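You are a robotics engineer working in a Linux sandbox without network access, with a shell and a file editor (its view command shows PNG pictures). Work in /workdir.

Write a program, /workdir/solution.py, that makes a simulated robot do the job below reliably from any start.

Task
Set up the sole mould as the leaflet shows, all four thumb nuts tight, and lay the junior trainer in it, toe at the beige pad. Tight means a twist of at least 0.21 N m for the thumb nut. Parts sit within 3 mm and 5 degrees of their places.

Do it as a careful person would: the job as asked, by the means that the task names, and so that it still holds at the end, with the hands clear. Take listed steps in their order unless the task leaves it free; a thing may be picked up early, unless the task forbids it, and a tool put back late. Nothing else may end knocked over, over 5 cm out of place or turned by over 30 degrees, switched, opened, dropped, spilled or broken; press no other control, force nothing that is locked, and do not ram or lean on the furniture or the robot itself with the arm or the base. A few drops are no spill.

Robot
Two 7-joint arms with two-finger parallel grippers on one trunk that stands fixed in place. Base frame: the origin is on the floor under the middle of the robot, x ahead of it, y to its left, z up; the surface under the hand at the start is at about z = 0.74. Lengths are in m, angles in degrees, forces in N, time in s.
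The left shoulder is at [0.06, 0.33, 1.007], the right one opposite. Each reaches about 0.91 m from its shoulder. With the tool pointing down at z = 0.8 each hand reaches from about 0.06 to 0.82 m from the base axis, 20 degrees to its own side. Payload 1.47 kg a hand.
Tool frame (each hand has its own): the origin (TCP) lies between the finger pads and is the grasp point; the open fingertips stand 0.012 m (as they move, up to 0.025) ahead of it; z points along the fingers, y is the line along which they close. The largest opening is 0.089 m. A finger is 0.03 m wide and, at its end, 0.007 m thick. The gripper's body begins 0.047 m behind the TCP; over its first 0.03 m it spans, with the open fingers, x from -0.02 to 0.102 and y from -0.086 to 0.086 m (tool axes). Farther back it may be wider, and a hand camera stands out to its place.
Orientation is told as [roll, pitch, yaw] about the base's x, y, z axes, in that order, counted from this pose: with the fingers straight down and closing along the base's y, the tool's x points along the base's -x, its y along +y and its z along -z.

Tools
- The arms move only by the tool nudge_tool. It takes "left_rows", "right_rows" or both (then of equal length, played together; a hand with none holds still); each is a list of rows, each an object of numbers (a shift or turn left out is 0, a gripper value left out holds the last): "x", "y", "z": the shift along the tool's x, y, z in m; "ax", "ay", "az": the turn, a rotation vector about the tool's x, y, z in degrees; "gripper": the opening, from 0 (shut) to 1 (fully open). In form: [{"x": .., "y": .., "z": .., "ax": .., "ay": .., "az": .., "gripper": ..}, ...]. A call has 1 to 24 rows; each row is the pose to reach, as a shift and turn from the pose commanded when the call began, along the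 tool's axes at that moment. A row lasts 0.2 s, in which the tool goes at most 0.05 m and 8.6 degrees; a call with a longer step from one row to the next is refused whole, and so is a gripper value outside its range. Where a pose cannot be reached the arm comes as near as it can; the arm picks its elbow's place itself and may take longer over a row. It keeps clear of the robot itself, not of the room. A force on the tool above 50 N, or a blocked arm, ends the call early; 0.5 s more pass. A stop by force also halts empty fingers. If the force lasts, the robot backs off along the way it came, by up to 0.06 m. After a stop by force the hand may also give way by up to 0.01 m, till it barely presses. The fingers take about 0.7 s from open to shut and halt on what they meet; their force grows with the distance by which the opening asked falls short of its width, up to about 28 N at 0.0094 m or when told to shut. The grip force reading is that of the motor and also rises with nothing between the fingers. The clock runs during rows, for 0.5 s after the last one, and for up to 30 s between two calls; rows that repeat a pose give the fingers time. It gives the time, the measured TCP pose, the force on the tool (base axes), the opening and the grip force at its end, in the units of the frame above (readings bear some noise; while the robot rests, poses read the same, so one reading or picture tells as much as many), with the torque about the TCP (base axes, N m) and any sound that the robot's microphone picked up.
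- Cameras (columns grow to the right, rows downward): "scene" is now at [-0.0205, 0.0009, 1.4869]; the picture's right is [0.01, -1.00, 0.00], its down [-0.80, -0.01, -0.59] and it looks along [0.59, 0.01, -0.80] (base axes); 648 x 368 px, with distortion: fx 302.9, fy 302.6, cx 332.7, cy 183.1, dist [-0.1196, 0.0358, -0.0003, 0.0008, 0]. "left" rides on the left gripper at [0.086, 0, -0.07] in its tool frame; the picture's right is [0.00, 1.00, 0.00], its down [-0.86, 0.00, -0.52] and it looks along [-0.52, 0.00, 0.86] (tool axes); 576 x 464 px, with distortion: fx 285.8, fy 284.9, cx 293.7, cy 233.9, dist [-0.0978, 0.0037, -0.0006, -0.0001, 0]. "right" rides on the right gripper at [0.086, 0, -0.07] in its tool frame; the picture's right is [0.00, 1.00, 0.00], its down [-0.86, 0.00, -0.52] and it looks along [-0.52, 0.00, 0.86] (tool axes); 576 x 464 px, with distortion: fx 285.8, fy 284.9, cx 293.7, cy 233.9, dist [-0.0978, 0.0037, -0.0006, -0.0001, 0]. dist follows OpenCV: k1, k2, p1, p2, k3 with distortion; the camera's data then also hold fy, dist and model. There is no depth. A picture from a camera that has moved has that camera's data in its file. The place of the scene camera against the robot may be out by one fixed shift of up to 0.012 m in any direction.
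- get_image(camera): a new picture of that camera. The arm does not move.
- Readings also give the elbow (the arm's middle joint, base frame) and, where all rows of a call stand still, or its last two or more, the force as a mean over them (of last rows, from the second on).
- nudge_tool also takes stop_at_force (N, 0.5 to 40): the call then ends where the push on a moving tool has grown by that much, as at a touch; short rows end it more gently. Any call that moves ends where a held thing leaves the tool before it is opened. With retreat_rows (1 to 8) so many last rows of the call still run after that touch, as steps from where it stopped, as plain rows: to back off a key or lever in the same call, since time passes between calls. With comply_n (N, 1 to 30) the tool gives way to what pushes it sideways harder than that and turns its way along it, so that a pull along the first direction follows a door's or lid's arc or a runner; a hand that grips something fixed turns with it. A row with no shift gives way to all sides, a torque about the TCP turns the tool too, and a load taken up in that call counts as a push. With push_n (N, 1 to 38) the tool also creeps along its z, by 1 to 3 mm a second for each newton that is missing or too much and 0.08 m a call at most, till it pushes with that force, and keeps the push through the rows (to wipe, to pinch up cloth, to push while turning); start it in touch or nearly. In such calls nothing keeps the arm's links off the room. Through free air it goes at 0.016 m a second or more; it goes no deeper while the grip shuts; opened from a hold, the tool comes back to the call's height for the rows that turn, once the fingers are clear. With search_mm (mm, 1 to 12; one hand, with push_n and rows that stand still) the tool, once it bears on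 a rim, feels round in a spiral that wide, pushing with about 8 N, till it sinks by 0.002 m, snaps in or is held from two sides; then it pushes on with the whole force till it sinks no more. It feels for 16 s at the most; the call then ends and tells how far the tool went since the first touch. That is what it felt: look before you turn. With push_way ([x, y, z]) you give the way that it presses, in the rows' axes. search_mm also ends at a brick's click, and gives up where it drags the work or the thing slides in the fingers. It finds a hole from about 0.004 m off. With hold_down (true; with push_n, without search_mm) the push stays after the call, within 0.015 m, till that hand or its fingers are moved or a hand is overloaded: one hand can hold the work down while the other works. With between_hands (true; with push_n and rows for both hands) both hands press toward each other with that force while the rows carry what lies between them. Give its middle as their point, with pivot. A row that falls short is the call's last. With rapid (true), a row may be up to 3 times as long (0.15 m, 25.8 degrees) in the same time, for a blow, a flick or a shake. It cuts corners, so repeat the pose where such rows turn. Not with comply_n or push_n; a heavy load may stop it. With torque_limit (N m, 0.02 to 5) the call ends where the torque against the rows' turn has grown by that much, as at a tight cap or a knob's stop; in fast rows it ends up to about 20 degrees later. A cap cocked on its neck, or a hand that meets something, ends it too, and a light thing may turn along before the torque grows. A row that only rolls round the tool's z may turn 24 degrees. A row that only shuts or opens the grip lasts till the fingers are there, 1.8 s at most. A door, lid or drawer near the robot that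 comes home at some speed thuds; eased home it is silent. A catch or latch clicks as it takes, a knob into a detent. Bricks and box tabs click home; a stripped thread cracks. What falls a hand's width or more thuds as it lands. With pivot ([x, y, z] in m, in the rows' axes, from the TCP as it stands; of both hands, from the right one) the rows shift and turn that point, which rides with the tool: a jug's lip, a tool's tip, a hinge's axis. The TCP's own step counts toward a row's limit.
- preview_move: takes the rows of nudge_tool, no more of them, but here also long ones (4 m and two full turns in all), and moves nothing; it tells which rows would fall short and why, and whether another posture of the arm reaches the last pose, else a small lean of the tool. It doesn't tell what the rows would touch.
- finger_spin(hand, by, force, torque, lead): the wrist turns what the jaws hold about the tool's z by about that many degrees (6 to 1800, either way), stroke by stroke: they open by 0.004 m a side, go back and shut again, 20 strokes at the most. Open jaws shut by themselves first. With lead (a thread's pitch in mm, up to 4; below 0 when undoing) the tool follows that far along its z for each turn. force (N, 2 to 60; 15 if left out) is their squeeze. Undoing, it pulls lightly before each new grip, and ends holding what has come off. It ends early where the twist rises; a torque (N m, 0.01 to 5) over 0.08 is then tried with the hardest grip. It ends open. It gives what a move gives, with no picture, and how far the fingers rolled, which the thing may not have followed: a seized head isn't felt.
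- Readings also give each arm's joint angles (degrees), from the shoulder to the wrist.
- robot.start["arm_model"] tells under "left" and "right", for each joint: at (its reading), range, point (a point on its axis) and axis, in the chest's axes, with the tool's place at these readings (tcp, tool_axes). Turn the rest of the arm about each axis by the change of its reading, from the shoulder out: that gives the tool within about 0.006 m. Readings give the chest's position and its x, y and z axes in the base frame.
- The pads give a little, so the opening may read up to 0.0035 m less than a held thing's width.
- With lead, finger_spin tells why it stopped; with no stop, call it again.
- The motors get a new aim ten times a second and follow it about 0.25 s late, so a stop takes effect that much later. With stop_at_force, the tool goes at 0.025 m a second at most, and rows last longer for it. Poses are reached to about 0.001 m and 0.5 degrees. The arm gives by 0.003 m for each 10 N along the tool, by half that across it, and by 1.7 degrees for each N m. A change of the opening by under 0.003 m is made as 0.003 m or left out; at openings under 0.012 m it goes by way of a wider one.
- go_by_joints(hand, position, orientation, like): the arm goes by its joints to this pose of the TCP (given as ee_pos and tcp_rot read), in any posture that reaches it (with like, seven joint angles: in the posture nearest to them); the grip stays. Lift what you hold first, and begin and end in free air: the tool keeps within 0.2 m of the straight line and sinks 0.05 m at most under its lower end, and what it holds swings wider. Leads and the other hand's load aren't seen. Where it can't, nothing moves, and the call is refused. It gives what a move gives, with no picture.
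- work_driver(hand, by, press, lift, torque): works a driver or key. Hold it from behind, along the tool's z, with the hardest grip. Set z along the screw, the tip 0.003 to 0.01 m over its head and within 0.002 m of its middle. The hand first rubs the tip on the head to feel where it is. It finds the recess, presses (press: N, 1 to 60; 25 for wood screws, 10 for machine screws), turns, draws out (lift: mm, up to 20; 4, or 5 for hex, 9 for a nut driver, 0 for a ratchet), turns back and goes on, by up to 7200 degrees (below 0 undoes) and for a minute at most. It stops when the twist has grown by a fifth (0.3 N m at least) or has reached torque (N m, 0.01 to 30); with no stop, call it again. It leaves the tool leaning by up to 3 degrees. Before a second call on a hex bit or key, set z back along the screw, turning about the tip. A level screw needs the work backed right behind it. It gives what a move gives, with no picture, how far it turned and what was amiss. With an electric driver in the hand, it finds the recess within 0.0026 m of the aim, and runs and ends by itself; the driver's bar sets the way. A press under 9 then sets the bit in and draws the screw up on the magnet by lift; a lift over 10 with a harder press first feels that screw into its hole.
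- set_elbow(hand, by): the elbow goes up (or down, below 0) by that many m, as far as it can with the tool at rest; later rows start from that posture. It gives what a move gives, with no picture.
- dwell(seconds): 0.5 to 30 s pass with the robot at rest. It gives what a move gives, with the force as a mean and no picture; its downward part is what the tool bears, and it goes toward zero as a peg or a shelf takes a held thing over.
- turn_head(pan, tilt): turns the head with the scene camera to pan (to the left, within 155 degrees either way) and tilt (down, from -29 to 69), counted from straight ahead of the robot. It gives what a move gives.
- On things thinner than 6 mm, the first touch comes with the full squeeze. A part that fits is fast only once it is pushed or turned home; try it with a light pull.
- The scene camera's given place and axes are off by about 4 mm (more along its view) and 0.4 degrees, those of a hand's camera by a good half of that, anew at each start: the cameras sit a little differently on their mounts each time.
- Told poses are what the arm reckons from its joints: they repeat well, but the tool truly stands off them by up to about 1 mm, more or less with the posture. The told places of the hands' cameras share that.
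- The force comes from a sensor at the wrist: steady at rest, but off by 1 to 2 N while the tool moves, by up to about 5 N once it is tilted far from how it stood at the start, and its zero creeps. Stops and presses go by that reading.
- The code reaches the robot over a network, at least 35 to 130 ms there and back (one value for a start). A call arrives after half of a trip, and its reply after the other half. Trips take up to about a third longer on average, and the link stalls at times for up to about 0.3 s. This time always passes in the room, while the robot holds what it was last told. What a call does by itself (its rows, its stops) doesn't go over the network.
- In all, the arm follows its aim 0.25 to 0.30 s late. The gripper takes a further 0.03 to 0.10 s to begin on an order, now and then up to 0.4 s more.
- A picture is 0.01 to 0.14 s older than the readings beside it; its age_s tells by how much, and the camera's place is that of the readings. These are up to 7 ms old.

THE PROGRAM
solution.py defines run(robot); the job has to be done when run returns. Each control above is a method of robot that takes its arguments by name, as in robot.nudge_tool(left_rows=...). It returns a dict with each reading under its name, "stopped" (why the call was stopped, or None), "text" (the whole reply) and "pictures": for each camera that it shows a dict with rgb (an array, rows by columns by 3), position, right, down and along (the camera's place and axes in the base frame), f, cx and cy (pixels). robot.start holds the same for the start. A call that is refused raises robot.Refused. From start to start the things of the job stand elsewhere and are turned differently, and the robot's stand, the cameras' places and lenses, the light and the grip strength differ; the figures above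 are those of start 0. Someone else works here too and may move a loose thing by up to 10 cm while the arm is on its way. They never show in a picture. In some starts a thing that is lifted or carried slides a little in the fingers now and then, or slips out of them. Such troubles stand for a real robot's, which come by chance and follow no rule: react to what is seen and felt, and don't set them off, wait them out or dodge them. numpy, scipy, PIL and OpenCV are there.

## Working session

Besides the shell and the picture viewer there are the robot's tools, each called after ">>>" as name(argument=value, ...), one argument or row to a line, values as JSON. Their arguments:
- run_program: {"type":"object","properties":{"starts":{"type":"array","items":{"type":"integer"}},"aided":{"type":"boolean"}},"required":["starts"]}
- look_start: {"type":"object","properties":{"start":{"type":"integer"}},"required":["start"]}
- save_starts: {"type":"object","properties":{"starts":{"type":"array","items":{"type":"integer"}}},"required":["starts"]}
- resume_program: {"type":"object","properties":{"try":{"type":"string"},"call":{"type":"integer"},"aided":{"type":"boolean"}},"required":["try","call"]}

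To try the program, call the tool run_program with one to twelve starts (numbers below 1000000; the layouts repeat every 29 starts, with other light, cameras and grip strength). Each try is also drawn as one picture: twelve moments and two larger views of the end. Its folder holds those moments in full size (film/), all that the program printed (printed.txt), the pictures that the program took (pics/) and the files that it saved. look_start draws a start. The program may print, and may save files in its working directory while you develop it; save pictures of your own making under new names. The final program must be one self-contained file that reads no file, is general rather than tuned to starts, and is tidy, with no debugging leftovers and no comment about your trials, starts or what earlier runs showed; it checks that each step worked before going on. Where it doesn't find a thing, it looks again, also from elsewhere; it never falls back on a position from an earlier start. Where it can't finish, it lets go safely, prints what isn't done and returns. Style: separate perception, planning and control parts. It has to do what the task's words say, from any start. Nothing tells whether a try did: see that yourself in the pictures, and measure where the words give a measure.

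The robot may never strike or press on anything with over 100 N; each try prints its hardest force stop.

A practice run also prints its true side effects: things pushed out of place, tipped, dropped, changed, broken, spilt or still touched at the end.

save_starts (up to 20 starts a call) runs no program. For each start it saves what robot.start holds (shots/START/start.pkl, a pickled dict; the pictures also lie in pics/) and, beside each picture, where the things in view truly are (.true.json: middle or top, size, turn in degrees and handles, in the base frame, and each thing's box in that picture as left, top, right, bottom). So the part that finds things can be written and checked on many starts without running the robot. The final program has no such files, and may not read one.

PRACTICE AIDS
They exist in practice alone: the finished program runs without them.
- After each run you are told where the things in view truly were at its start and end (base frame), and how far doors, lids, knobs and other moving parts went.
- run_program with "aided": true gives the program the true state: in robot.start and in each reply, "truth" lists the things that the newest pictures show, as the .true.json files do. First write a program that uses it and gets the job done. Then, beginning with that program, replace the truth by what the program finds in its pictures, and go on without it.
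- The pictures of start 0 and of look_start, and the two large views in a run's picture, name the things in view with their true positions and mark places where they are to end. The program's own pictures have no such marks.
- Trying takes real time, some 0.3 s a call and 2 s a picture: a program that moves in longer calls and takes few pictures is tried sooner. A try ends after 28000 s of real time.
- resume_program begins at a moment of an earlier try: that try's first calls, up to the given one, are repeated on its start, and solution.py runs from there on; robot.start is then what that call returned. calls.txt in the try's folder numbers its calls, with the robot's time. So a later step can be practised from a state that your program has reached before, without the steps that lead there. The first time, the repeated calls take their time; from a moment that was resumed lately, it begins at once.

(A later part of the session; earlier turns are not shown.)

```bash
cd /workdir/dev; sed -n 330,600p parts/c_perception.py
```

```text
        places += Overhead(view, shape.colour, floor + shape.top, low, high, cell).best_places(shape, count + 1)
    return [flat_pose(x, y, floor, yaw) for _, x, y, yaw in sorted(places, reverse=True)[:count + 2]]


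def credible(sightings, views, known, least):
    """The distinct sightings that have their colour and this much support, and are none of the known things."""
    for sighting in sightings:
        face = apply(sighting.pose, sighting.shape.face)
        sighting.support *= min(1.0, max(view.share(sighting.shape.colour, face) for view in views) / 0.6)
    return distinct([sighting for sighting in sightings if sighting.support > least and sighting.shown > 0.55
                     and not any(overlap(sighting, thing) for thing in known)])


def detect(shape, view, count=1, near=None, within=0.42, floor=TABLE_Z, known=(), least=GOOD_SUPPORT):
    """Finds up to so many things of this shape that stand on the floor, best first."""
    near = view.pose[:3, 3] if near is None else near
    sightings = [settle(shape, pose, [view]) for pose in likely_poses(shape, view, count, near, within, floor, known)]
    return credible([s for s in sightings if np.linalg.norm((s.place - near)[:2]) < within],
                    [view], known, least)[:count]


def overlap(first, second):
    """Whether two sightings claim the same space."""
    small, large = sorted((first, second), key=lambda sighting: sighting.shape.extent)
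    return np.mean(large.room(apply(small.pose, small.shape.face * (1, 1, 0.3))) < 0.5) > 0.35


def distinct(sightings):
    """Of sightings that claim the same space, keeps the best; one that explains more marks is better."""
    def merit(sighting):
        marks = len(sighting.shape.holes + sighting.shape.marks)
        return sighting.support * (0.6 + 0.4 * sighting.shown) + 0.1 * min(marks, 2)

    kept = []
    for sighting in sorted(sightings, key=merit, reverse=True):
        if not any(overlap(sighting, other) for other in kept):
            kept.append(sighting)
    return kept


def find_mould(view):
    """The mould in a picture of a camera that is not yet set right, or None."""
    found = [sighting for offset in (0, -0.006, 0.006)
             for sighting in detect(MOULD, view, floor=TABLE_Z + offset, least=0.4)]
    return max(found, key=lambda sighting: sighting.support, default=None)


def solve_mount(views, apparent, frame):
    """The camera's mounting error and the mould's pose that best explain where it appears in each view."""
    spread = np.array([3, 3, 5, 0.3, 0.3, 0.3, 10, 10, 0.01, 0.05, 0.05, 3])
    motion = np.zeros(12)
    for _ in range(3):
        pose = frame @ motion_pose(motion[6:])
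        rows, targets = [np.diag(1 / spread)], [-motion / spread]
        for view, seen in zip(views, apparent):
            view.pose = view.told @ motion_pose(motion[:6])
            matched = view.pose @ seen
            _, points, slopes, offset, weight = view.edge_equations(MOULD.edges, matched, 1.5)
            offset += (slopes * (points - apply(pose @ inverse(matched), points))).sum(1)
            both = np.hstack([-motion_rows(points, slopes, view.pose), motion_rows(points, slopes, pose)])
            rows.append(both * weight[:, None])
            targets.append(offset * weight)
        motion += np.linalg.lstsq(np.vstack(rows), np.concatenate(targets), rcond=None)[0]
    return motion_pose(motion[:6]), frame @ motion_pose(motion[6:])


def calibrate(views, rough):
    """From views of the mould at several turns of the hand: the camera's mounting error and the mould."""
    mount, pose = make_pose(UP * (rough[2, 3] - TABLE_Z)), flat_pose(*rough[:2, 3], TABLE_Z, yaw_of(rough))
    for shifts in ((-5, 0, 5), (-3, 0, 3), (-1, 1)):
        starts = [(x, y, (x - y) / 2, 0, 0, 0) for x, y in itertools.product(shifts, repeat=2)]
        fits = []
        for view in views:
            view.pose = view.told @ mount
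            fits.append(best_fit(fit_pose(MOULD, pose, [view], (20, 20, 10, 0.2, 0.2, 2), start=start,
                                          reaches=(7, 6, 5, 4, 3, 2, 2)) for start in starts))
        good = [(view, inverse(view.pose) @ fit.pose) for view, fit in zip(views, fits)
                if fit.support > 0.8 * max(fit.support for fit in fits)]
        mount, pose = solve_mount(*zip(*good), flat_pose(*pose[:2, 3], TABLE_Z, yaw_of(pose)))
        for view in views:
            view.pose = view.told @ mount
        mould = max((judge(MOULD, pose @ flat_pose(0, 0, 0, yaw), views) for yaw in (0, 180)),
                    key=lambda way: way.support)
        pose = mould.pose
    return mount, mould


def votes(views, colour, grid, known=()):
    """For each point of a grid, the share of the views that see it in this colour."""
    seen = sum(view.shows(grid).astype(float) for view in views)
    share = sum(sample(view.mask(colour), view.project(grid)) for view in views) / np.maximum(seen, 1)
    for thing in known:
        share[thing.room(grid * (1, 1, 0) + UP * TABLE_Z) < 2] = 0
    return share


def find_leaflet(views, mould):
    """The leaflet's board, which hides the table beyond the mould and leans back from its foot."""
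    local = level_grid((-0.6, 0.185), (0.6, 0.4), 0.004, 0.0)
    grid = apply(mould.pose, local)
    hidden = (votes(views, "table", grid) < 0.3).astype(np.uint8)
    hidden = cv2.morphologyEx(cv2.medianBlur(hidden, 5), cv2.MORPH_OPEN, np.ones((13, 13), np.uint8))
    labels = cv2.connectedComponents(hidden)[1]
    paper = np.bincount(labels.ravel(), (votes(views, "paper", grid) * (labels > 0)).ravel())
    if paper.max() < 300:
        return []
    board = labels == paper.argmax()
    columns = np.nonzero(board.any(0))[0]
    foot = local[board.argmax(0)[columns], columns, :2]
    dx, dy, x, y = cv2.fitLine(foot.astype(np.float32), cv2.DIST_L1, 0, 0.001, 0.001).ravel()
    ends = foot[np.abs(foot[:, 1] - y - (foot[:, 0] - x) * dy / dx) < 0.02, 0]
    middle = (ends.min() + ends.max()) / 2
    hinge = flat_pose(middle, y + (middle - x) * dy / dx, 0, np.degrees(np.arctan(dy / dx)))
    pose = mould.pose @ hinge @ make_pose(rotation=turn((LEAFLET_SLOPE, 0, 0))) @ flat_pose(0, 0.16, 0)
    return [Sighting(Shape("leaflet", "paper", 6, oblong(0, 0, np.ptp(ends) / MM + 16, 330)), pose)]


def find_rails(views, grid, known):
    """The wooden rails that the clamp plates may lie on."""
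    wood = (votes(views, "wood", grid + UP * 0.01, known) > 0.4).astype(np.uint8)
    rails = []
    for contour in cv2.findContours(wood, cv2.RETR_EXTERNAL, cv2.CHAIN_APPROX_SIMPLE)[0]:
        if cv2.contourArea(contour) > 12:
            outline = grid[contour[:, 0, 1], contour[:, 0, 0], :2]
            middle = outline.mean(0)
            shape = Shape("rail", "wood", 12, oblong(0, 0, 10, 10), bulk=[((outline - middle) / MM, 12)])
            rails.append(Sighting(shape, flat_pose(*middle, TABLE_Z)))
    return rails


def follow_up(thing, view, floor):
    """A closer fit of a thing that lies about where it is believed to; flat on the floor, if that suits."""
    shape, pose = thing.shape, thing.pose
    if shape.tilts or tilt_of(pose) > 2.5 or abs(pose[2, 3] - floor) > 0.003:
        free = fit_pose(shape, pose, [view], ON_RAILS if shape.tilts else (20, 20, 1, 1, 1, 20), reaches=WIDE_REACHES)
        pose = free.pose
        if tilt_of(pose) > 1.5 or abs(pose[2, 3] - floor) > 0.002:
            return free
    flat = flat_pose(*pose[:2, 3], floor, yaw_of(pose))
    return best_fit(fit_pose(shape, flat, [view], (20, 20, 0.1 + 5 * shape.extent, 0.1, 0.1, 20), reaches=reaches)
                    for reaches in (WIDE_REACHES[2:], (14, 12) + WIDE_REACHES))


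def stray(shape, pose, other):
    """How far the thing's rim is, at the most, from where it would be in the other pose."""
    rim = shape.edges[:shape.rim_count, :3] * (1, 1, 0)
    return min(np.linalg.norm(apply(pose, rim) - apply(alike, rim), axis=1).max()
               for alike in (shape.alike(other) if shape.symmetry else [make_pose(other[:3, 3], pose[:3, :3])]))


def find_swing(shape, taken, tool, view, squash):
    """How far a held shoe has swung toe up: the angle at which its last best covers the patch of its colour."""
    if tool[:3, 0] @ taken[:3, 1] > 0:      # from over the toe, the gripper hides the last
        return 0
    pivot = make_pose(apply(tool, UP * 0.04), taken[:3, :3] @ turn(UP * -90))

    def match(angle):
        pose = pivot @ make_pose(rotation=turn((0, angle, 0))) @ inverse(pivot) @ taken
        rim = seen_edges(shape, pose, view, (0, squash), inverse(pose) @ pivot)[0][:shape.rim_count, :3]
        cover = cv2.fillPoly(np.zeros_like(view.free), [view.project(apply(pose, rim)).round().astype(np.int32)], 1)
        return ((view.mask("shaded last") - 0.5) * cover * view.free).sum()

    return max(sorted(range(-40, 41), key=abs), key=match)


def find_held(shape, taken, tool, view, squash):
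    """A thing between the fingers, and whether it has slid or swung from the pose it was taken in."""
    pads = make_pose(apply(tool, UP * 0.018), tool[:3, :3] @ turn((0, -slant_of(tool), 0)))
    hold, droop = Hold(pads, squash), 12 * shape.extent
    firm = fit_pose(shape, taken, [view], (1, 0.6, 0.15, 0.2, droop, 1.5), reaches=(5, 4, 3, 2, 1.5), hold=hold)
    if firm.support > GOOD_SUPPORT and abs((firm.place - taken[:3, 3]) @ pads[:3, 0]) < 0.0018:
        return firm, False
    slides = itertools.product((0, 5, -5), (0, 3, 6, 10, -4), (0, 7, -7, 15, -15, 25, -25))
    starts = sorted(((x, 0, z, 0, swing, 0) for x, z, swing in slides),
                    key=lambda start: np.linalg.norm(np.multiply(start, (3, 0, 1, 0, 0.5, 0))))
    slid = best_fit(fit_pose(shape, taken, [view], (1, 0.6, 5, 0.2, 8, 1.5), start, WIDE_REACHES, hold)
                    for start in starts)
    return (slid, True) if slid.support > max(firm.support - 0.03, FAIR_SUPPORT) else (firm, False)


def find_resting(shape, pose, views):
    """The thing, if it rests in this pose or within the play of a seat; otherwise None."""
    fit = fit_pose(shape, pose, views, (1.5, 1.5, 0.15 + 6 * shape.extent, 0.2, 0.2, 2), reaches=(5, 4, 3, 2, 1.5))
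    near = np.linalg.norm(fit.place - pose[:3, 3]) < 0.003 and gap(fit.pose, pose)[1] < 4.5
    return fit if near and fit.support > FAIR_SUPPORT else None


def find_about(shape, pose, views):
    """From views at several angles, a thing that is roughly at this pose but may be higher or askew."""
    starts = [(0, 0, z, x, y, 0) for x, y in ((0, 0), (7, 0), (-7, 0), (0, 7), (0, -7)) for z in (0, 5, -5, 10)]
    return best_fit(fit_pose(shape, pose, views, ASKEW, start, WIDE_REACHES) for start in starts)


def find_lost(kind, views, near, known, guess=None):
    """From views at several angles, a thing near this point, whichever way up and whatever it lies on."""
    def likely(floors):
        shapes = [kind] + [shape for shape in FALLEN_OVER if shape.kind is kind]
        return [(shape, pose) for shape, view, floor in itertools.product(shapes, views, floors)
                for pose in likely_poses(shape, view, 1, near, 0.25, TABLE_Z + floor, known)]

    found = credible([settle(shape, pose, views) for shape, pose in likely([0])], views, known, FAIR_SUPPORT)
    if not found or found[0].support < 0.85:
        rough = [fit_pose(shape, pose, views, ASKEW, reaches=WIDE_REACHES) for shape, pose in likely(FLOORS)]
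        rough = sorted((s for s in rough if credible([s], views, known, 0.2)), key=lambda s: -s.support)[:8]
        askew = [find_about(s.shape, s.pose, views) for s in rough + [guess] * bool(guess)]
        found = distinct(found + credible(askew, views, known, FAIR_SUPPORT))
    return found[0] if found else None


class Scene:
    """What is known of the table and of the things on it."""

    def __init__(self, views, moulds):
        self.moulds = {hand: mould.pose for hand, mould in moulds.items()}     # as each hand measures it
        mould = moulds[HANDS[0]]
        self.fixtures = [mould] + find_leaflet(views, mould)
        self.loose, self.fitted = [], {}
        self.take_in(views)
        self.grid = level_grid((0.3, -0.7), (1.0, 0.7), 0.004, TABLE_Z)
        self.rails = find_rails(views, self.grid, self.things)
        self.table = votes(views, "table", self.grid) > 0.3
        for thing in self.loose:
            self.table |= thing.room(self.grid) < 6

    @property
    def things(self):
        return self.fixtures + self.loose + list(self.fitted.values())

    def obstacles(self, without=None):
        return [thing for thing in self.things + self.rails if thing is not without]

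    def missing(self, shape):
        return STOCK[shape] - sum(thing.shape.kind is shape for thing in self.things)

    def empty(self, seats, hand):
        """The seats that are still empty, once the things that rest in them count as fitted."""
        for seat in seats:
            pose = self.moulds[hand] @ seat.pose
            for thing in self.loose:
                if thing.shape is seat.shape and stray(seat.shape, thing.pose, pose) < 0.0045:
                    self.loose.remove(thing)
                    thing.pose, self.fitted[seat] = pose, thing
                    break
        return [seat for seat in seats if seat not in self.fitted]

    def take_in(self, views, near=None, within=0.42):
        """Looks in the pictures for whatever is not accounted for."""
        for shape in STOCK:
            found, count = [], self.missing(shape)
            for view in views:
                if sum(s.support > SURE_SUPPORT and s.shown > 0.9 for s in found) < count:
                    found = distinct(found + detect(shape, view, count, near, within, known=self.things))
            self.loose += found[:count]

    def check_up(self, view, target, floor):
        """Brings the loose things round the target up to date, and looks again for those that have gone."""
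        before = len(self.loose)
        for thing in list(self.loose):
            shape, face = thing.shape, apply(thing.pose, thing.shape.face)
            if np.linalg.norm(thing.place - target.place) > 0.12 + shape.extent or view.shows(face).mean() < 0.4:
                continue
            fit = follow_up(thing, view, floor)
            if fit.support > (GOOD_SUPPORT if thing is target else SURE_SUPPORT):
                thing.pose = fit.pose
            elif thing is target or view.share("table", face) > 0.4:
                self.loose.remove(thing)
        if len(self.loose) < before:
            self.take_in([view], target.place, 0.25)
```

```bash
cd /workdir/dev; cat parts/d_kin.py parts/e_planner.py
```

```text
# ======================================================================================
# Planning
# ======================================================================================

SHOULDERS = {"left": np.array([0.06, 0.33, 1.007]), "right": np.array([0.06, -0.33, 1.007])}
UPPER_ARM, FOREARM = 0.2977, 0.3512
WRIST_BACK, WRIST_ASIDE = 0.247, 0.076      # the wrist's middle, from the TCP
REACH = 0.641                               # of the wrist's middle, from the shoulder


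def lean_of(pose):
    """The level rotation vector that takes a tool pointing straight down to this direction."""
    axis = np.cross(-UP, pose[:3, 2])
    return unit(axis) * np.degrees(np.arctan2(np.linalg.norm(axis), -pose[2, 2]))


def wrist_of(hand, position, along):
    """The wrist's middle from the shoulder, and the direction across the tool away from the shoulder."""
    flange = position - WRIST_BACK * along - SHOULDERS[hand]
    outward = unit(flange - (flange * along).sum(-1, keepdims=True) * along)
    return flange - WRIST_ASIDE * outward, outward


def posture(hand, poses):
    """For tool poses: the arm's stretch (m), the wrist's bend and its roll (0 with the camera outward)."""
    across, along, position = poses[..., :3, 0], poses[..., :3, 2], poses[..., :3, 3]
    wrist, outward = wrist_of(hand, position, along)
    stretch = np.linalg.norm(wrist, axis=-1)
    corner = np.arccos(np.clip((FOREARM ** 2 + stretch ** 2 - UPPER_ARM ** 2) / (2 * FOREARM * stretch), -1, 1))
    bend = np.degrees(np.arctan2((wrist * outward).sum(-1), (wrist * along).sum(-1)) - corner) - 12.7
    roll = np.degrees(np.arctan2((np.cross(outward, across) * along).sum(-1), (outward * across).sum(-1)))
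    return stretch, bend, roll


def tool_pose(hand, position, lean=np.zeros(3), roll=0.0):
    along = turn(lean) @ -UP
    across = turn(along * roll) @ wrist_of(hand, np.asarray(position), along)[1]
    return make_pose(position, np.column_stack([across, np.cross(along, across), along]))


def within_reach(hand, pose):
    """The pose, drawn level toward the shoulder as far as the arm needs."""
    wrist = wrist_of(hand, pose[:3, 3], pose[:3, 2])[0]
    excess = np.linalg.norm(wrist[:2]) - np.sqrt((REACH + 0.003) ** 2 - wrist[2] ** 2)
    return shifted(pose, -unit(wrist * (1, 1, 0)) * max(excess, 0))


def sweep(hand, stops, roll, step=0.042, angle=7.5):
    """Rows through the stops, along which the wrist goes on from this roll without crossing its seam."""
    marks = []
    for before, stop in zip(stops[:1] + stops, stops):
        plain = posture(hand, stop)[2]
        roll = roll + wrap(plain - roll) if gap(before, stop)[1] < 15 else plain
        marks.append(np.r_[stop[:3, 3], lean_of(stop), roll])
    rows = []
    for start, end in itertools.pairwise(marks):
        def poses(count):
            return [tool_pose(hand, mark[:3], mark[3:6], mark[6]) for mark in np.linspace(start, end, count + 1)]

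        pace = max((np.array(gap(*pair)) / (step, angle)).max() for pair in itertools.pairwise(poses(6)))
        rows += [within_reach(hand, pose) for pose in poses(int(6 * pace) + 1)[1:]]
    return rows


def camera_above(x, y, height, heading):
    """A tool pose in which the free part of the picture looks straight down on (x, y)."""
    rotation = turn(UP * heading) @ turn((0, -15, 0)) @ np.diag([1.0, -1.0, -1.0])
    return make_pose(np.array([x, y, TABLE_Z + height]) - rotation @ CAMERA_PLACE, rotation)


def camera_toward(hand, point, distance, roll, lean):
    """A tool pose with the point amid the free part of the picture; a lean lifts the camera's side."""
    rotation = tool_pose(hand, point, roll=roll)[:3, :3] @ turn((0, lean, 0))
    sight = CAMERA_PLACE + distance * turn((0, -15, 0)) @ UP
    return make_pose(point - rotation @ sight, rotation)


def side_of(hand):
    return 1 if hand == "left" else -1


def parking_pose(hand):
    return tool_pose(hand, (0.51, 0.56 * side_of(hand), 1.03))


def survey_poses(hand):
    """Views of this hand's half of the table, from its end to the middle."""
    side = side_of(hand)
    return [camera_above(0.6, side * y + 0.03, 0.38, 90 * side) for y in (0.52, 0.32, 0.12)]


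def calibration_poses(hand, point):
    """Views of a point at very different rolls, leans and distances."""
    ways = ((0.24, 135, 0), (0.26, 70, 28), (0.21, 0, 0), (0.26, -70, 28), (0.24, -135, 0))
    return [camera_toward(hand, point, distance, roll * side_of(hand), lean) for distance, roll, lean in ways]


def search_poses(hand, point):
    """Views of a point from several sides."""
    ways = ((0.24, 70, -10), (0.24, 0, 15), (0.24, -70, -10))
    return [within_reach(hand, camera_toward(hand, point, *way)) for way in ways]


STATIONS = [np.array([x, y, TABLE_Z]) for x in (0.45, 0.76) for y in (-0.54, -0.27, 0.0, 0.27, 0.54)]

LEANS = (0, 8, -8, 16, -16, 24, -24, 32, -32, 40, -40, 48, -48, 55, -55)
SKEWS = (0, 12, -12, 24, -24, 36, -36)
HOVER = 0.007           # above the guides, where a thing is lined up
LIFT = 0.04             # straight up from where it lay
LEAST_ROOM = 1.4


@dataclass(eq=False)
class Grip:
    pose: np.ndarray                # of the tool, in the thing's frame
    width: float
    lean: float = 0.0
    cost: float = 0.0
    approach: np.ndarray = None     # the tool's pose before the closing fingers turn the thing square
    skew: float = 0.0


def site_grips(shape, site, side, lean):
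    """The grip at this site and, for far things, the same one from somewhat aside."""
    outline = along_outline(shape.bulk[-1][0], 0, 0.5)[:, :3]
    pad = np.array([(x, 0, z) for x in range(-15, 16) for z in range(-39, 1)]) * MM
    frame = flat_pose(site.x * MM, site.y * MM, site.low * MM, site.heading + side)
    rotation = turn((0, lean, 0)) @ HAND_DOWN
    along, _, height = rotation @ pad.T
    depth = shape.top - site.low * MM
    touching = along[height - height.min() <= depth]
    x, y, _ = apply(inverse(frame), outline).T
    between = y[(np.abs(x) <= np.ptp(touching) / 2) & (np.abs(y) <= site.span * MM / 2)]
    tip = np.array([-(touching.min() + touching.max()) / 2, (between.min() + between.max()) / 2, -height.min()])
    tool = make_pose(tip - rotation[:, 2] * fingertip(np.ptp(between)), rotation)
    if shape.righted:       # the fingers have to clear the table after the quarter turn as well
        up = frame[:3, :3].T @ shape.righted_axes[1]
        corners = apply(inverse(shape.righting) @ frame, tip + pad[[39, -1]] @ rotation.T)
        if up @ rotation[:, 2] < 0:
            tool = shifted(tool, up * max((2 - shape.give) * MM - corners[:, 2].min(), 0))
    cost = site.handicap + (lean / 30) ** 2 * (1 + 0.01 / depth)
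    if shape.swings and (frame @ tool)[1, 0] > 0:       # its swing shows only from over the heel
        cost += 4
    return [Grip(frame @ tool, np.ptp(between), lean, cost + 7 * np.sqrt(abs(skew)),
                 frame @ flat_pose(0, 0, 0, skew) @ tool, skew)
            for skew in (SKEWS if abs(lean) >= 40 and shape.symmetry else [0])]


@cache
def grips(shape):
    """All ways to hold a shape: at each site, either way round, leaning about the line of closing."""
    return [grip for site, side, lean in itertools.product(shape.sites, (-90, 90), LEANS)
            if not 0 < abs(lean) < site.least_lean for grip in site_grips(shape, site, side, lean)]


def strain(hand, poses, rise):
    """How awkward tool poses are, with the way straight up from them; infinite if out of reach."""
    stretch, bend, roll = posture(hand, poses)
    stretch = np.maximum(stretch, posture(hand, make_pose(UP * rise) @ poses)[0])
    cost = 0.8 * (roll / 160) ** 4 + 25 * np.maximum(stretch - 0.625, 0) + 0.3 * np.maximum(15 - bend, 0)
    askew, downward, camera = np.abs(poses[..., 2, 1]), -poses[..., 2, 2], poses[..., 2, :] @ (0.102, 0, -0.047, 1)
    fine = (stretch < REACH) & (bend > 3) & (np.abs(roll) < 160) & (askew < 0.7) & (downward > 0.5) & (camera > TABLE_Z)
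    return np.where(fine, cost + 3 * askew ** 2, np.inf)


def room_for(points, obstacles):
    """The least room (mm) between the points and the table or any obstacle."""
    least = min(FAR, 3 * (points[:, 2].min() - TABLE_Z) / MM)
    low, high = points.min(0), points.max(0)
    for thing in obstacles:
        reach = thing.shape.extent + FAR * MM
        top = thing.place[2] + thing.shape.top + 0.07 + reach * np.linalg.norm(thing.pose[2, :2])
        if low[2] < top and (low[:2] - reach < thing.place[:2]).all() and (thing.place[:2] < high[:2] + reach).all():
            least = min(least, thing.room(points[points[:, 2] < top]).min())
    return least


def crowding(room):
    return 0.5 * max(4.5 - room, 0) if room >= LEAST_ROOM else np.inf


def take_room(scene, thing, tool, grip):
    """The cost of reaching down to a thing among its neighbours, and the best opening for it."""
    tool = raised(tool, thing.shape.give * MM + max(TABLE_Z - thing.place[2], 0))
    shut = room_for(apply(tool, gripper_points(grip.width)), scene.obstacles(without=thing))
    choices = []
    for extra, handicap in ((9, 0.0), (4, 0.3), (1, 0.6)):
        opening = min(grip.width + (thing.shape.slack + extra + 0.6 * abs(grip.skew)) * MM, FULL_OPENING)
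        room = min(shut, room_for(apply(tool, gripper_points(opening)), scene.obstacles()))
        choices.append((crowding(room) + handicap, opening))
        if room >= min(shut, 4.5):
            break
    return min(choices)


def put_room(scene, thing, tool, width):
    """The cost of letting go with the tool at this pose; a thin thing may be let go a little higher."""
    tool = raised(tool, 1.5 * thing.shape.give * MM)
    return crowding(min(room_for(apply(tool, gripper_points(opening)), scene.obstacles(without=thing))
                        for opening in (width, width + thing.shape.slack * MM)))


def cheapest(costs, extra_cost):
    """The index with the least sum of its cost and its extra cost, which is worked out sparingly."""
    best = np.inf, None
    for index in np.argsort(costs):
        if costs[index] >= best[0]:
            break
        best = min(best, (costs[index] + extra_cost(index), index), key=lambda pair: pair[0])
    return best


@dataclass(eq=False)
class Plan:
    """How one hand takes a thing to a seat."""
    hand: str
    thing: Sighting
    grip: Grip
    pick: np.ndarray        # the tool's pose as it takes the thing
    opening: float
    seat: Seat
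    goal: np.ndarray        # the thing's pose in the seat
    cost: float


def seat_poses(scene, hand, seats):
    return [(seat, goal) for seat in seats for goal in seat.shape.alike(scene.moulds[hand] @ seat.pose)]


def plan_put(scene, hand, thing, grip, seats, roll):
    """The best seat for a thing held in this grip, as (cost, seat, the thing's pose there), or None."""
    goals = seat_poses(scene, hand, seats)
    puts = np.array([goal for _, goal in goals]) @ grip.pose
    costs = strain(hand, puts, seats[0].entry + HOVER) + np.abs(posture(hand, puts)[2] - roll) / 400
    cost, best = cheapest(costs, lambda k: put_room(scene, thing, puts[k], grip.width))
    return None if best is None else (cost, *goals[best])


def plan_grip(scene, hand, thing, grip, seats, roll):
    """The best plan with this one grip, or None."""
    picks = np.array(thing.shape.alike(thing.pose)) @ grip.approach
    costs = strain(hand, picks, LIFT) + np.abs(posture(hand, picks)[2] - roll) / 400
    cost, best = cheapest(costs, lambda k: take_room(scene, thing, picks[k], grip)[0])
    put = best is not None and plan_put(scene, hand, thing, grip, seats, posture(hand, picks[best])[2])
    if not put:
        return None
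    opening = take_room(scene, thing, picks[best], grip)[1]
    return Plan(hand, thing, grip, picks[best], opening, put[1], put[2], grip.cost + cost + put[0])


def plan_direct(scene, things, seats, rolls, barred=()):
    """The best way to take one of the things to one of the seats; rolls holds the hands on offer."""
    shape = seats[0].shape
    tools = np.array([grip.pose for grip in grips(shape)])[:, None]
    approaches = np.array([grip.approach for grip in grips(shape)])[:, None]
    choices, bounds, plans = [], [], {}
    for hand in rolls:
        goals = np.array([goal for _, goal in seat_poses(scene, hand, seats)])
        put = strain(hand, goals @ tools, seats[0].entry + HOVER).min(1)
        for thing in things:
            pick = strain(hand, np.array(shape.alike(thing.pose)) @ approaches, LIFT).min(1)
            for grip, cost in zip(grips(shape), pick + put):
                if (hand, thing, grip) not in barred and not (grip.skew and seats[0].entry):
                    choices.append((hand, thing, grip, seats, rolls[hand]))
                    bounds.append(grip.cost + cost)

    def surplus(index):
        plans[index] = plan_grip(scene, *choices[index])
        return plans[index].cost - bounds[index] if plans[index] else np.inf

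    return plans.get(cheapest(bounds, surplus)[1])


def free_spots(scene, thing, near):
    """Places on the table with room for the thing however it is turned, the best first."""
    cell = scene.grid[0, 1, 0] - scene.grid[0, 0, 0]
    free = scene.table.copy()
    for other in scene.obstacles(without=thing):
        free &= other.room(scene.grid) > 2
    free = cv2.copyMakeBorder(free.astype(np.uint8), 1, 1, 1, 1, cv2.BORDER_CONSTANT)
    spare = cv2.distanceTransform(free, cv2.DIST_L2, 5)[1:-1, 1:-1] * cell - thing.shape.extent
    cost = np.linalg.norm(scene.grid[..., :2] - near[:2], axis=2) + 5 * np.maximum(0.03 - spare, 0)
    cost[spare < 0] = np.inf
    while np.isfinite(cost).any():
        spot = scene.grid[np.unravel_index(cost.argmin(), cost.shape)]
        yield spot
        cost[np.linalg.norm(scene.grid - spot, axis=2) < 0.06] = np.inf


def table_seat(scene, shape, spot, yaw, lie=np.eye(4)):
    return Seat(shape, inverse(scene.moulds[HANDS[0]]) @ flat_pose(*spot, yaw) @ lie)


def table_yaws(shape):
    return np.arange(0, 360 / (shape.symmetry or 360), 30)


def plan_righting(scene, thing, rolls, barred):
    """A plan that lays a thing which has fallen over on a free place, turned by a quarter."""
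    shape, near = thing.shape, np.array([0.55, np.copysign(0.3, thing.place[1]), TABLE_Z])
    for spot in itertools.islice(free_spots(scene, thing, near), 12):
        seats = [table_seat(scene, shape, spot, yaw, inverse(shape.righting)) for yaw in range(0, 360, 30)]
        if plan := plan_direct(scene, [thing], seats, rolls, barred):
            return plan
    return None


def plan_onward(scene, things, seats, rolls, barred):
    if things[0].shape.righted:
        return plan_righting(scene, things[0], rolls, barred)
    return plan_direct(scene, things, seats, rolls, barred)


def plan_relay(scene, thing, seats, rolls, barred):
    """A plan that lays the thing on the table where there is a good way onward for it."""
    shape, lies, plans = thing.shape, thing.pose, []
    for spot in itertools.islice(free_spots(scene, thing, scene.fixtures[0].place - (0.06, 0, 0)), 12):
        for yaw in table_yaws(shape):
            first = plan_direct(scene, [thing], [table_seat(scene, shape, spot, yaw)], rolls, barred)
            thing.pose = flat_pose(*spot, yaw)
            onward = first and plan_onward(scene, [thing], seats, rolls, barred)
            thing.pose = lies
            if onward:
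                first.cost = 0.6 * first.cost + onward.cost + 3
                plans.append(first)
        if any(plan.cost < 15 + 0.6 * plan.grip.cost for plan in plans):
            break
    return min(plans, key=lambda plan: plan.cost, default=None)


def plan_transfer(scene, seats, rolls, barred):
    """The next move toward filling the seats; what has fallen over or on something comes first."""
    loose = [thing for thing in scene.loose if thing.shape.kind is seats[0].shape]
    upright = [thing for thing in loose if not thing.shape.righted]
    amiss = [[thing] for thing in loose if thing.shape.righted or thing.place[2] > TABLE_Z + 0.015]
    for things in filter(None, amiss + [upright]):
        plans = [plan_onward(scene, things, seats, rolls, barred)]
        if not plans[0] or plans[0].cost > 9:
            plans += [plan_relay(scene, thing, seats, rolls, barred) for thing in things]
        if any(plans):
            return min(filter(None, plans), key=lambda plan: plan.cost)
    return None


def plan_set_down(scene, plan, held, roll):
    """Where to lay a thing down again, as its pose and the tool's: where it lay, or on a free place near that."""
    shape, lay = plan.thing.shape, plan.pick @ inverse(plan.grip.approach)
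    places = ([table_seat(scene, shape, spot, yaw) for yaw in table_yaws(shape)]
              for spot in itertools.islice(free_spots(scene, plan.thing, lay[:3, 3]), 12))
    first = [[table_seat(scene, shape, lay[:3, 3], yaw_of(lay))]] if lay[2, 3] < TABLE_Z + 0.002 else []
    for seats, grip in ((seats, grip) for seats in itertools.chain(first, places) for grip in (held, plan.grip)):
        if put := plan_put(scene, plan.hand, plan.thing, grip, seats, roll):
            return put[2], put[2] @ grip.pose
    return lay, plan.pick


def lifted_clear(hand, pose, points, obstacles, room=24):
    """The tool's pose, raised within reach until the points on the tool have this much room."""
    while room_for(apply(within_reach(hand, pose), points), obstacles) < room:
        pose = raised(pose, 0.004)
    return within_reach(hand, pose)


def route(hand, start, goal, roll, points, obstacles):
    """Rows from start to goal that rise once, no sooner and no higher than the points on the tool need."""
    def climb(rows):
        z = -np.inf
        for row in rows:
            z = lifted_clear(hand, raised(row, max(z - row[2, 3], 0)), points, obstacles, room=36)[2, 3]
            yield z

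    rows = [start] + sweep(hand, [start, goal], roll)
    heights = maximum_filter1d(np.minimum(list(climb(rows)), list(climb(rows[::-1]))[::-1]), 3)
    over = [within_reach(hand, raised(row, z - row[2, 3])) for row, z in zip(rows, heights)]
    return sweep(hand, [start, over[0], *over, over[-1], goal], roll)


def descent(height, entry):
    """Heights on the way down into a seat: close together where the thing may touch."""
    heights = []
    while height > 0.0005:
        near = min(abs(height - entry), height) < 0.005
        height = max(height - (0.002 if near else 0.004), 0.0)
        heights.append(height)
    return heights


@dataclass
class Strokes:
    """How a hand turns a nut: its grip, the heading at which a stroke begins, and the stroke's length."""
    hand: str
    grip: Grip
    heading: float
    length: float


def plan_strokes(scene, seat):
    """The strokes that run the nut in this seat down soonest, and the most upright ones for tightening it."""
    headings, plans = np.arange(360, -360, -15), []
    for hand, grip in itertools.product(HANDS, grips(NUT)[:len(LEANS)]):
        tools = np.array([scene.moulds[hand] @ seat.pose @ flat_pose(0, 0, 0, yaw) @ grip.pose for yaw in headings])
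        free = np.isfinite(strain(hand, tools, 0.02)) & (np.abs(posture(hand, tools)[2]) < 145)
        if abs(grip.lean) > 40 or free.sum() < 10:
            continue
        for k in np.nonzero(free[:24])[0]:
            low = raised(tools[k], (NUT_DOWN - THREAD_START) * MM)
            free[k::24] = np.isfinite(put_room(scene, scene.fitted[seat], low, grip.width + 0.004))
        for first in range(24):
            length = min(30 * ((np.argmin(np.r_[free[first:], False]) - 1) // 2), 270)
            if length >= 60:
                plans.append(Strokes(hand, grip, headings[first], length))
    plans.sort(key=lambda strokes: strokes.grip.cost + 240 / strokes.length)
    return plans and (plans[0], min(plans, key=lambda strokes: abs(strokes.grip.lean)))
```

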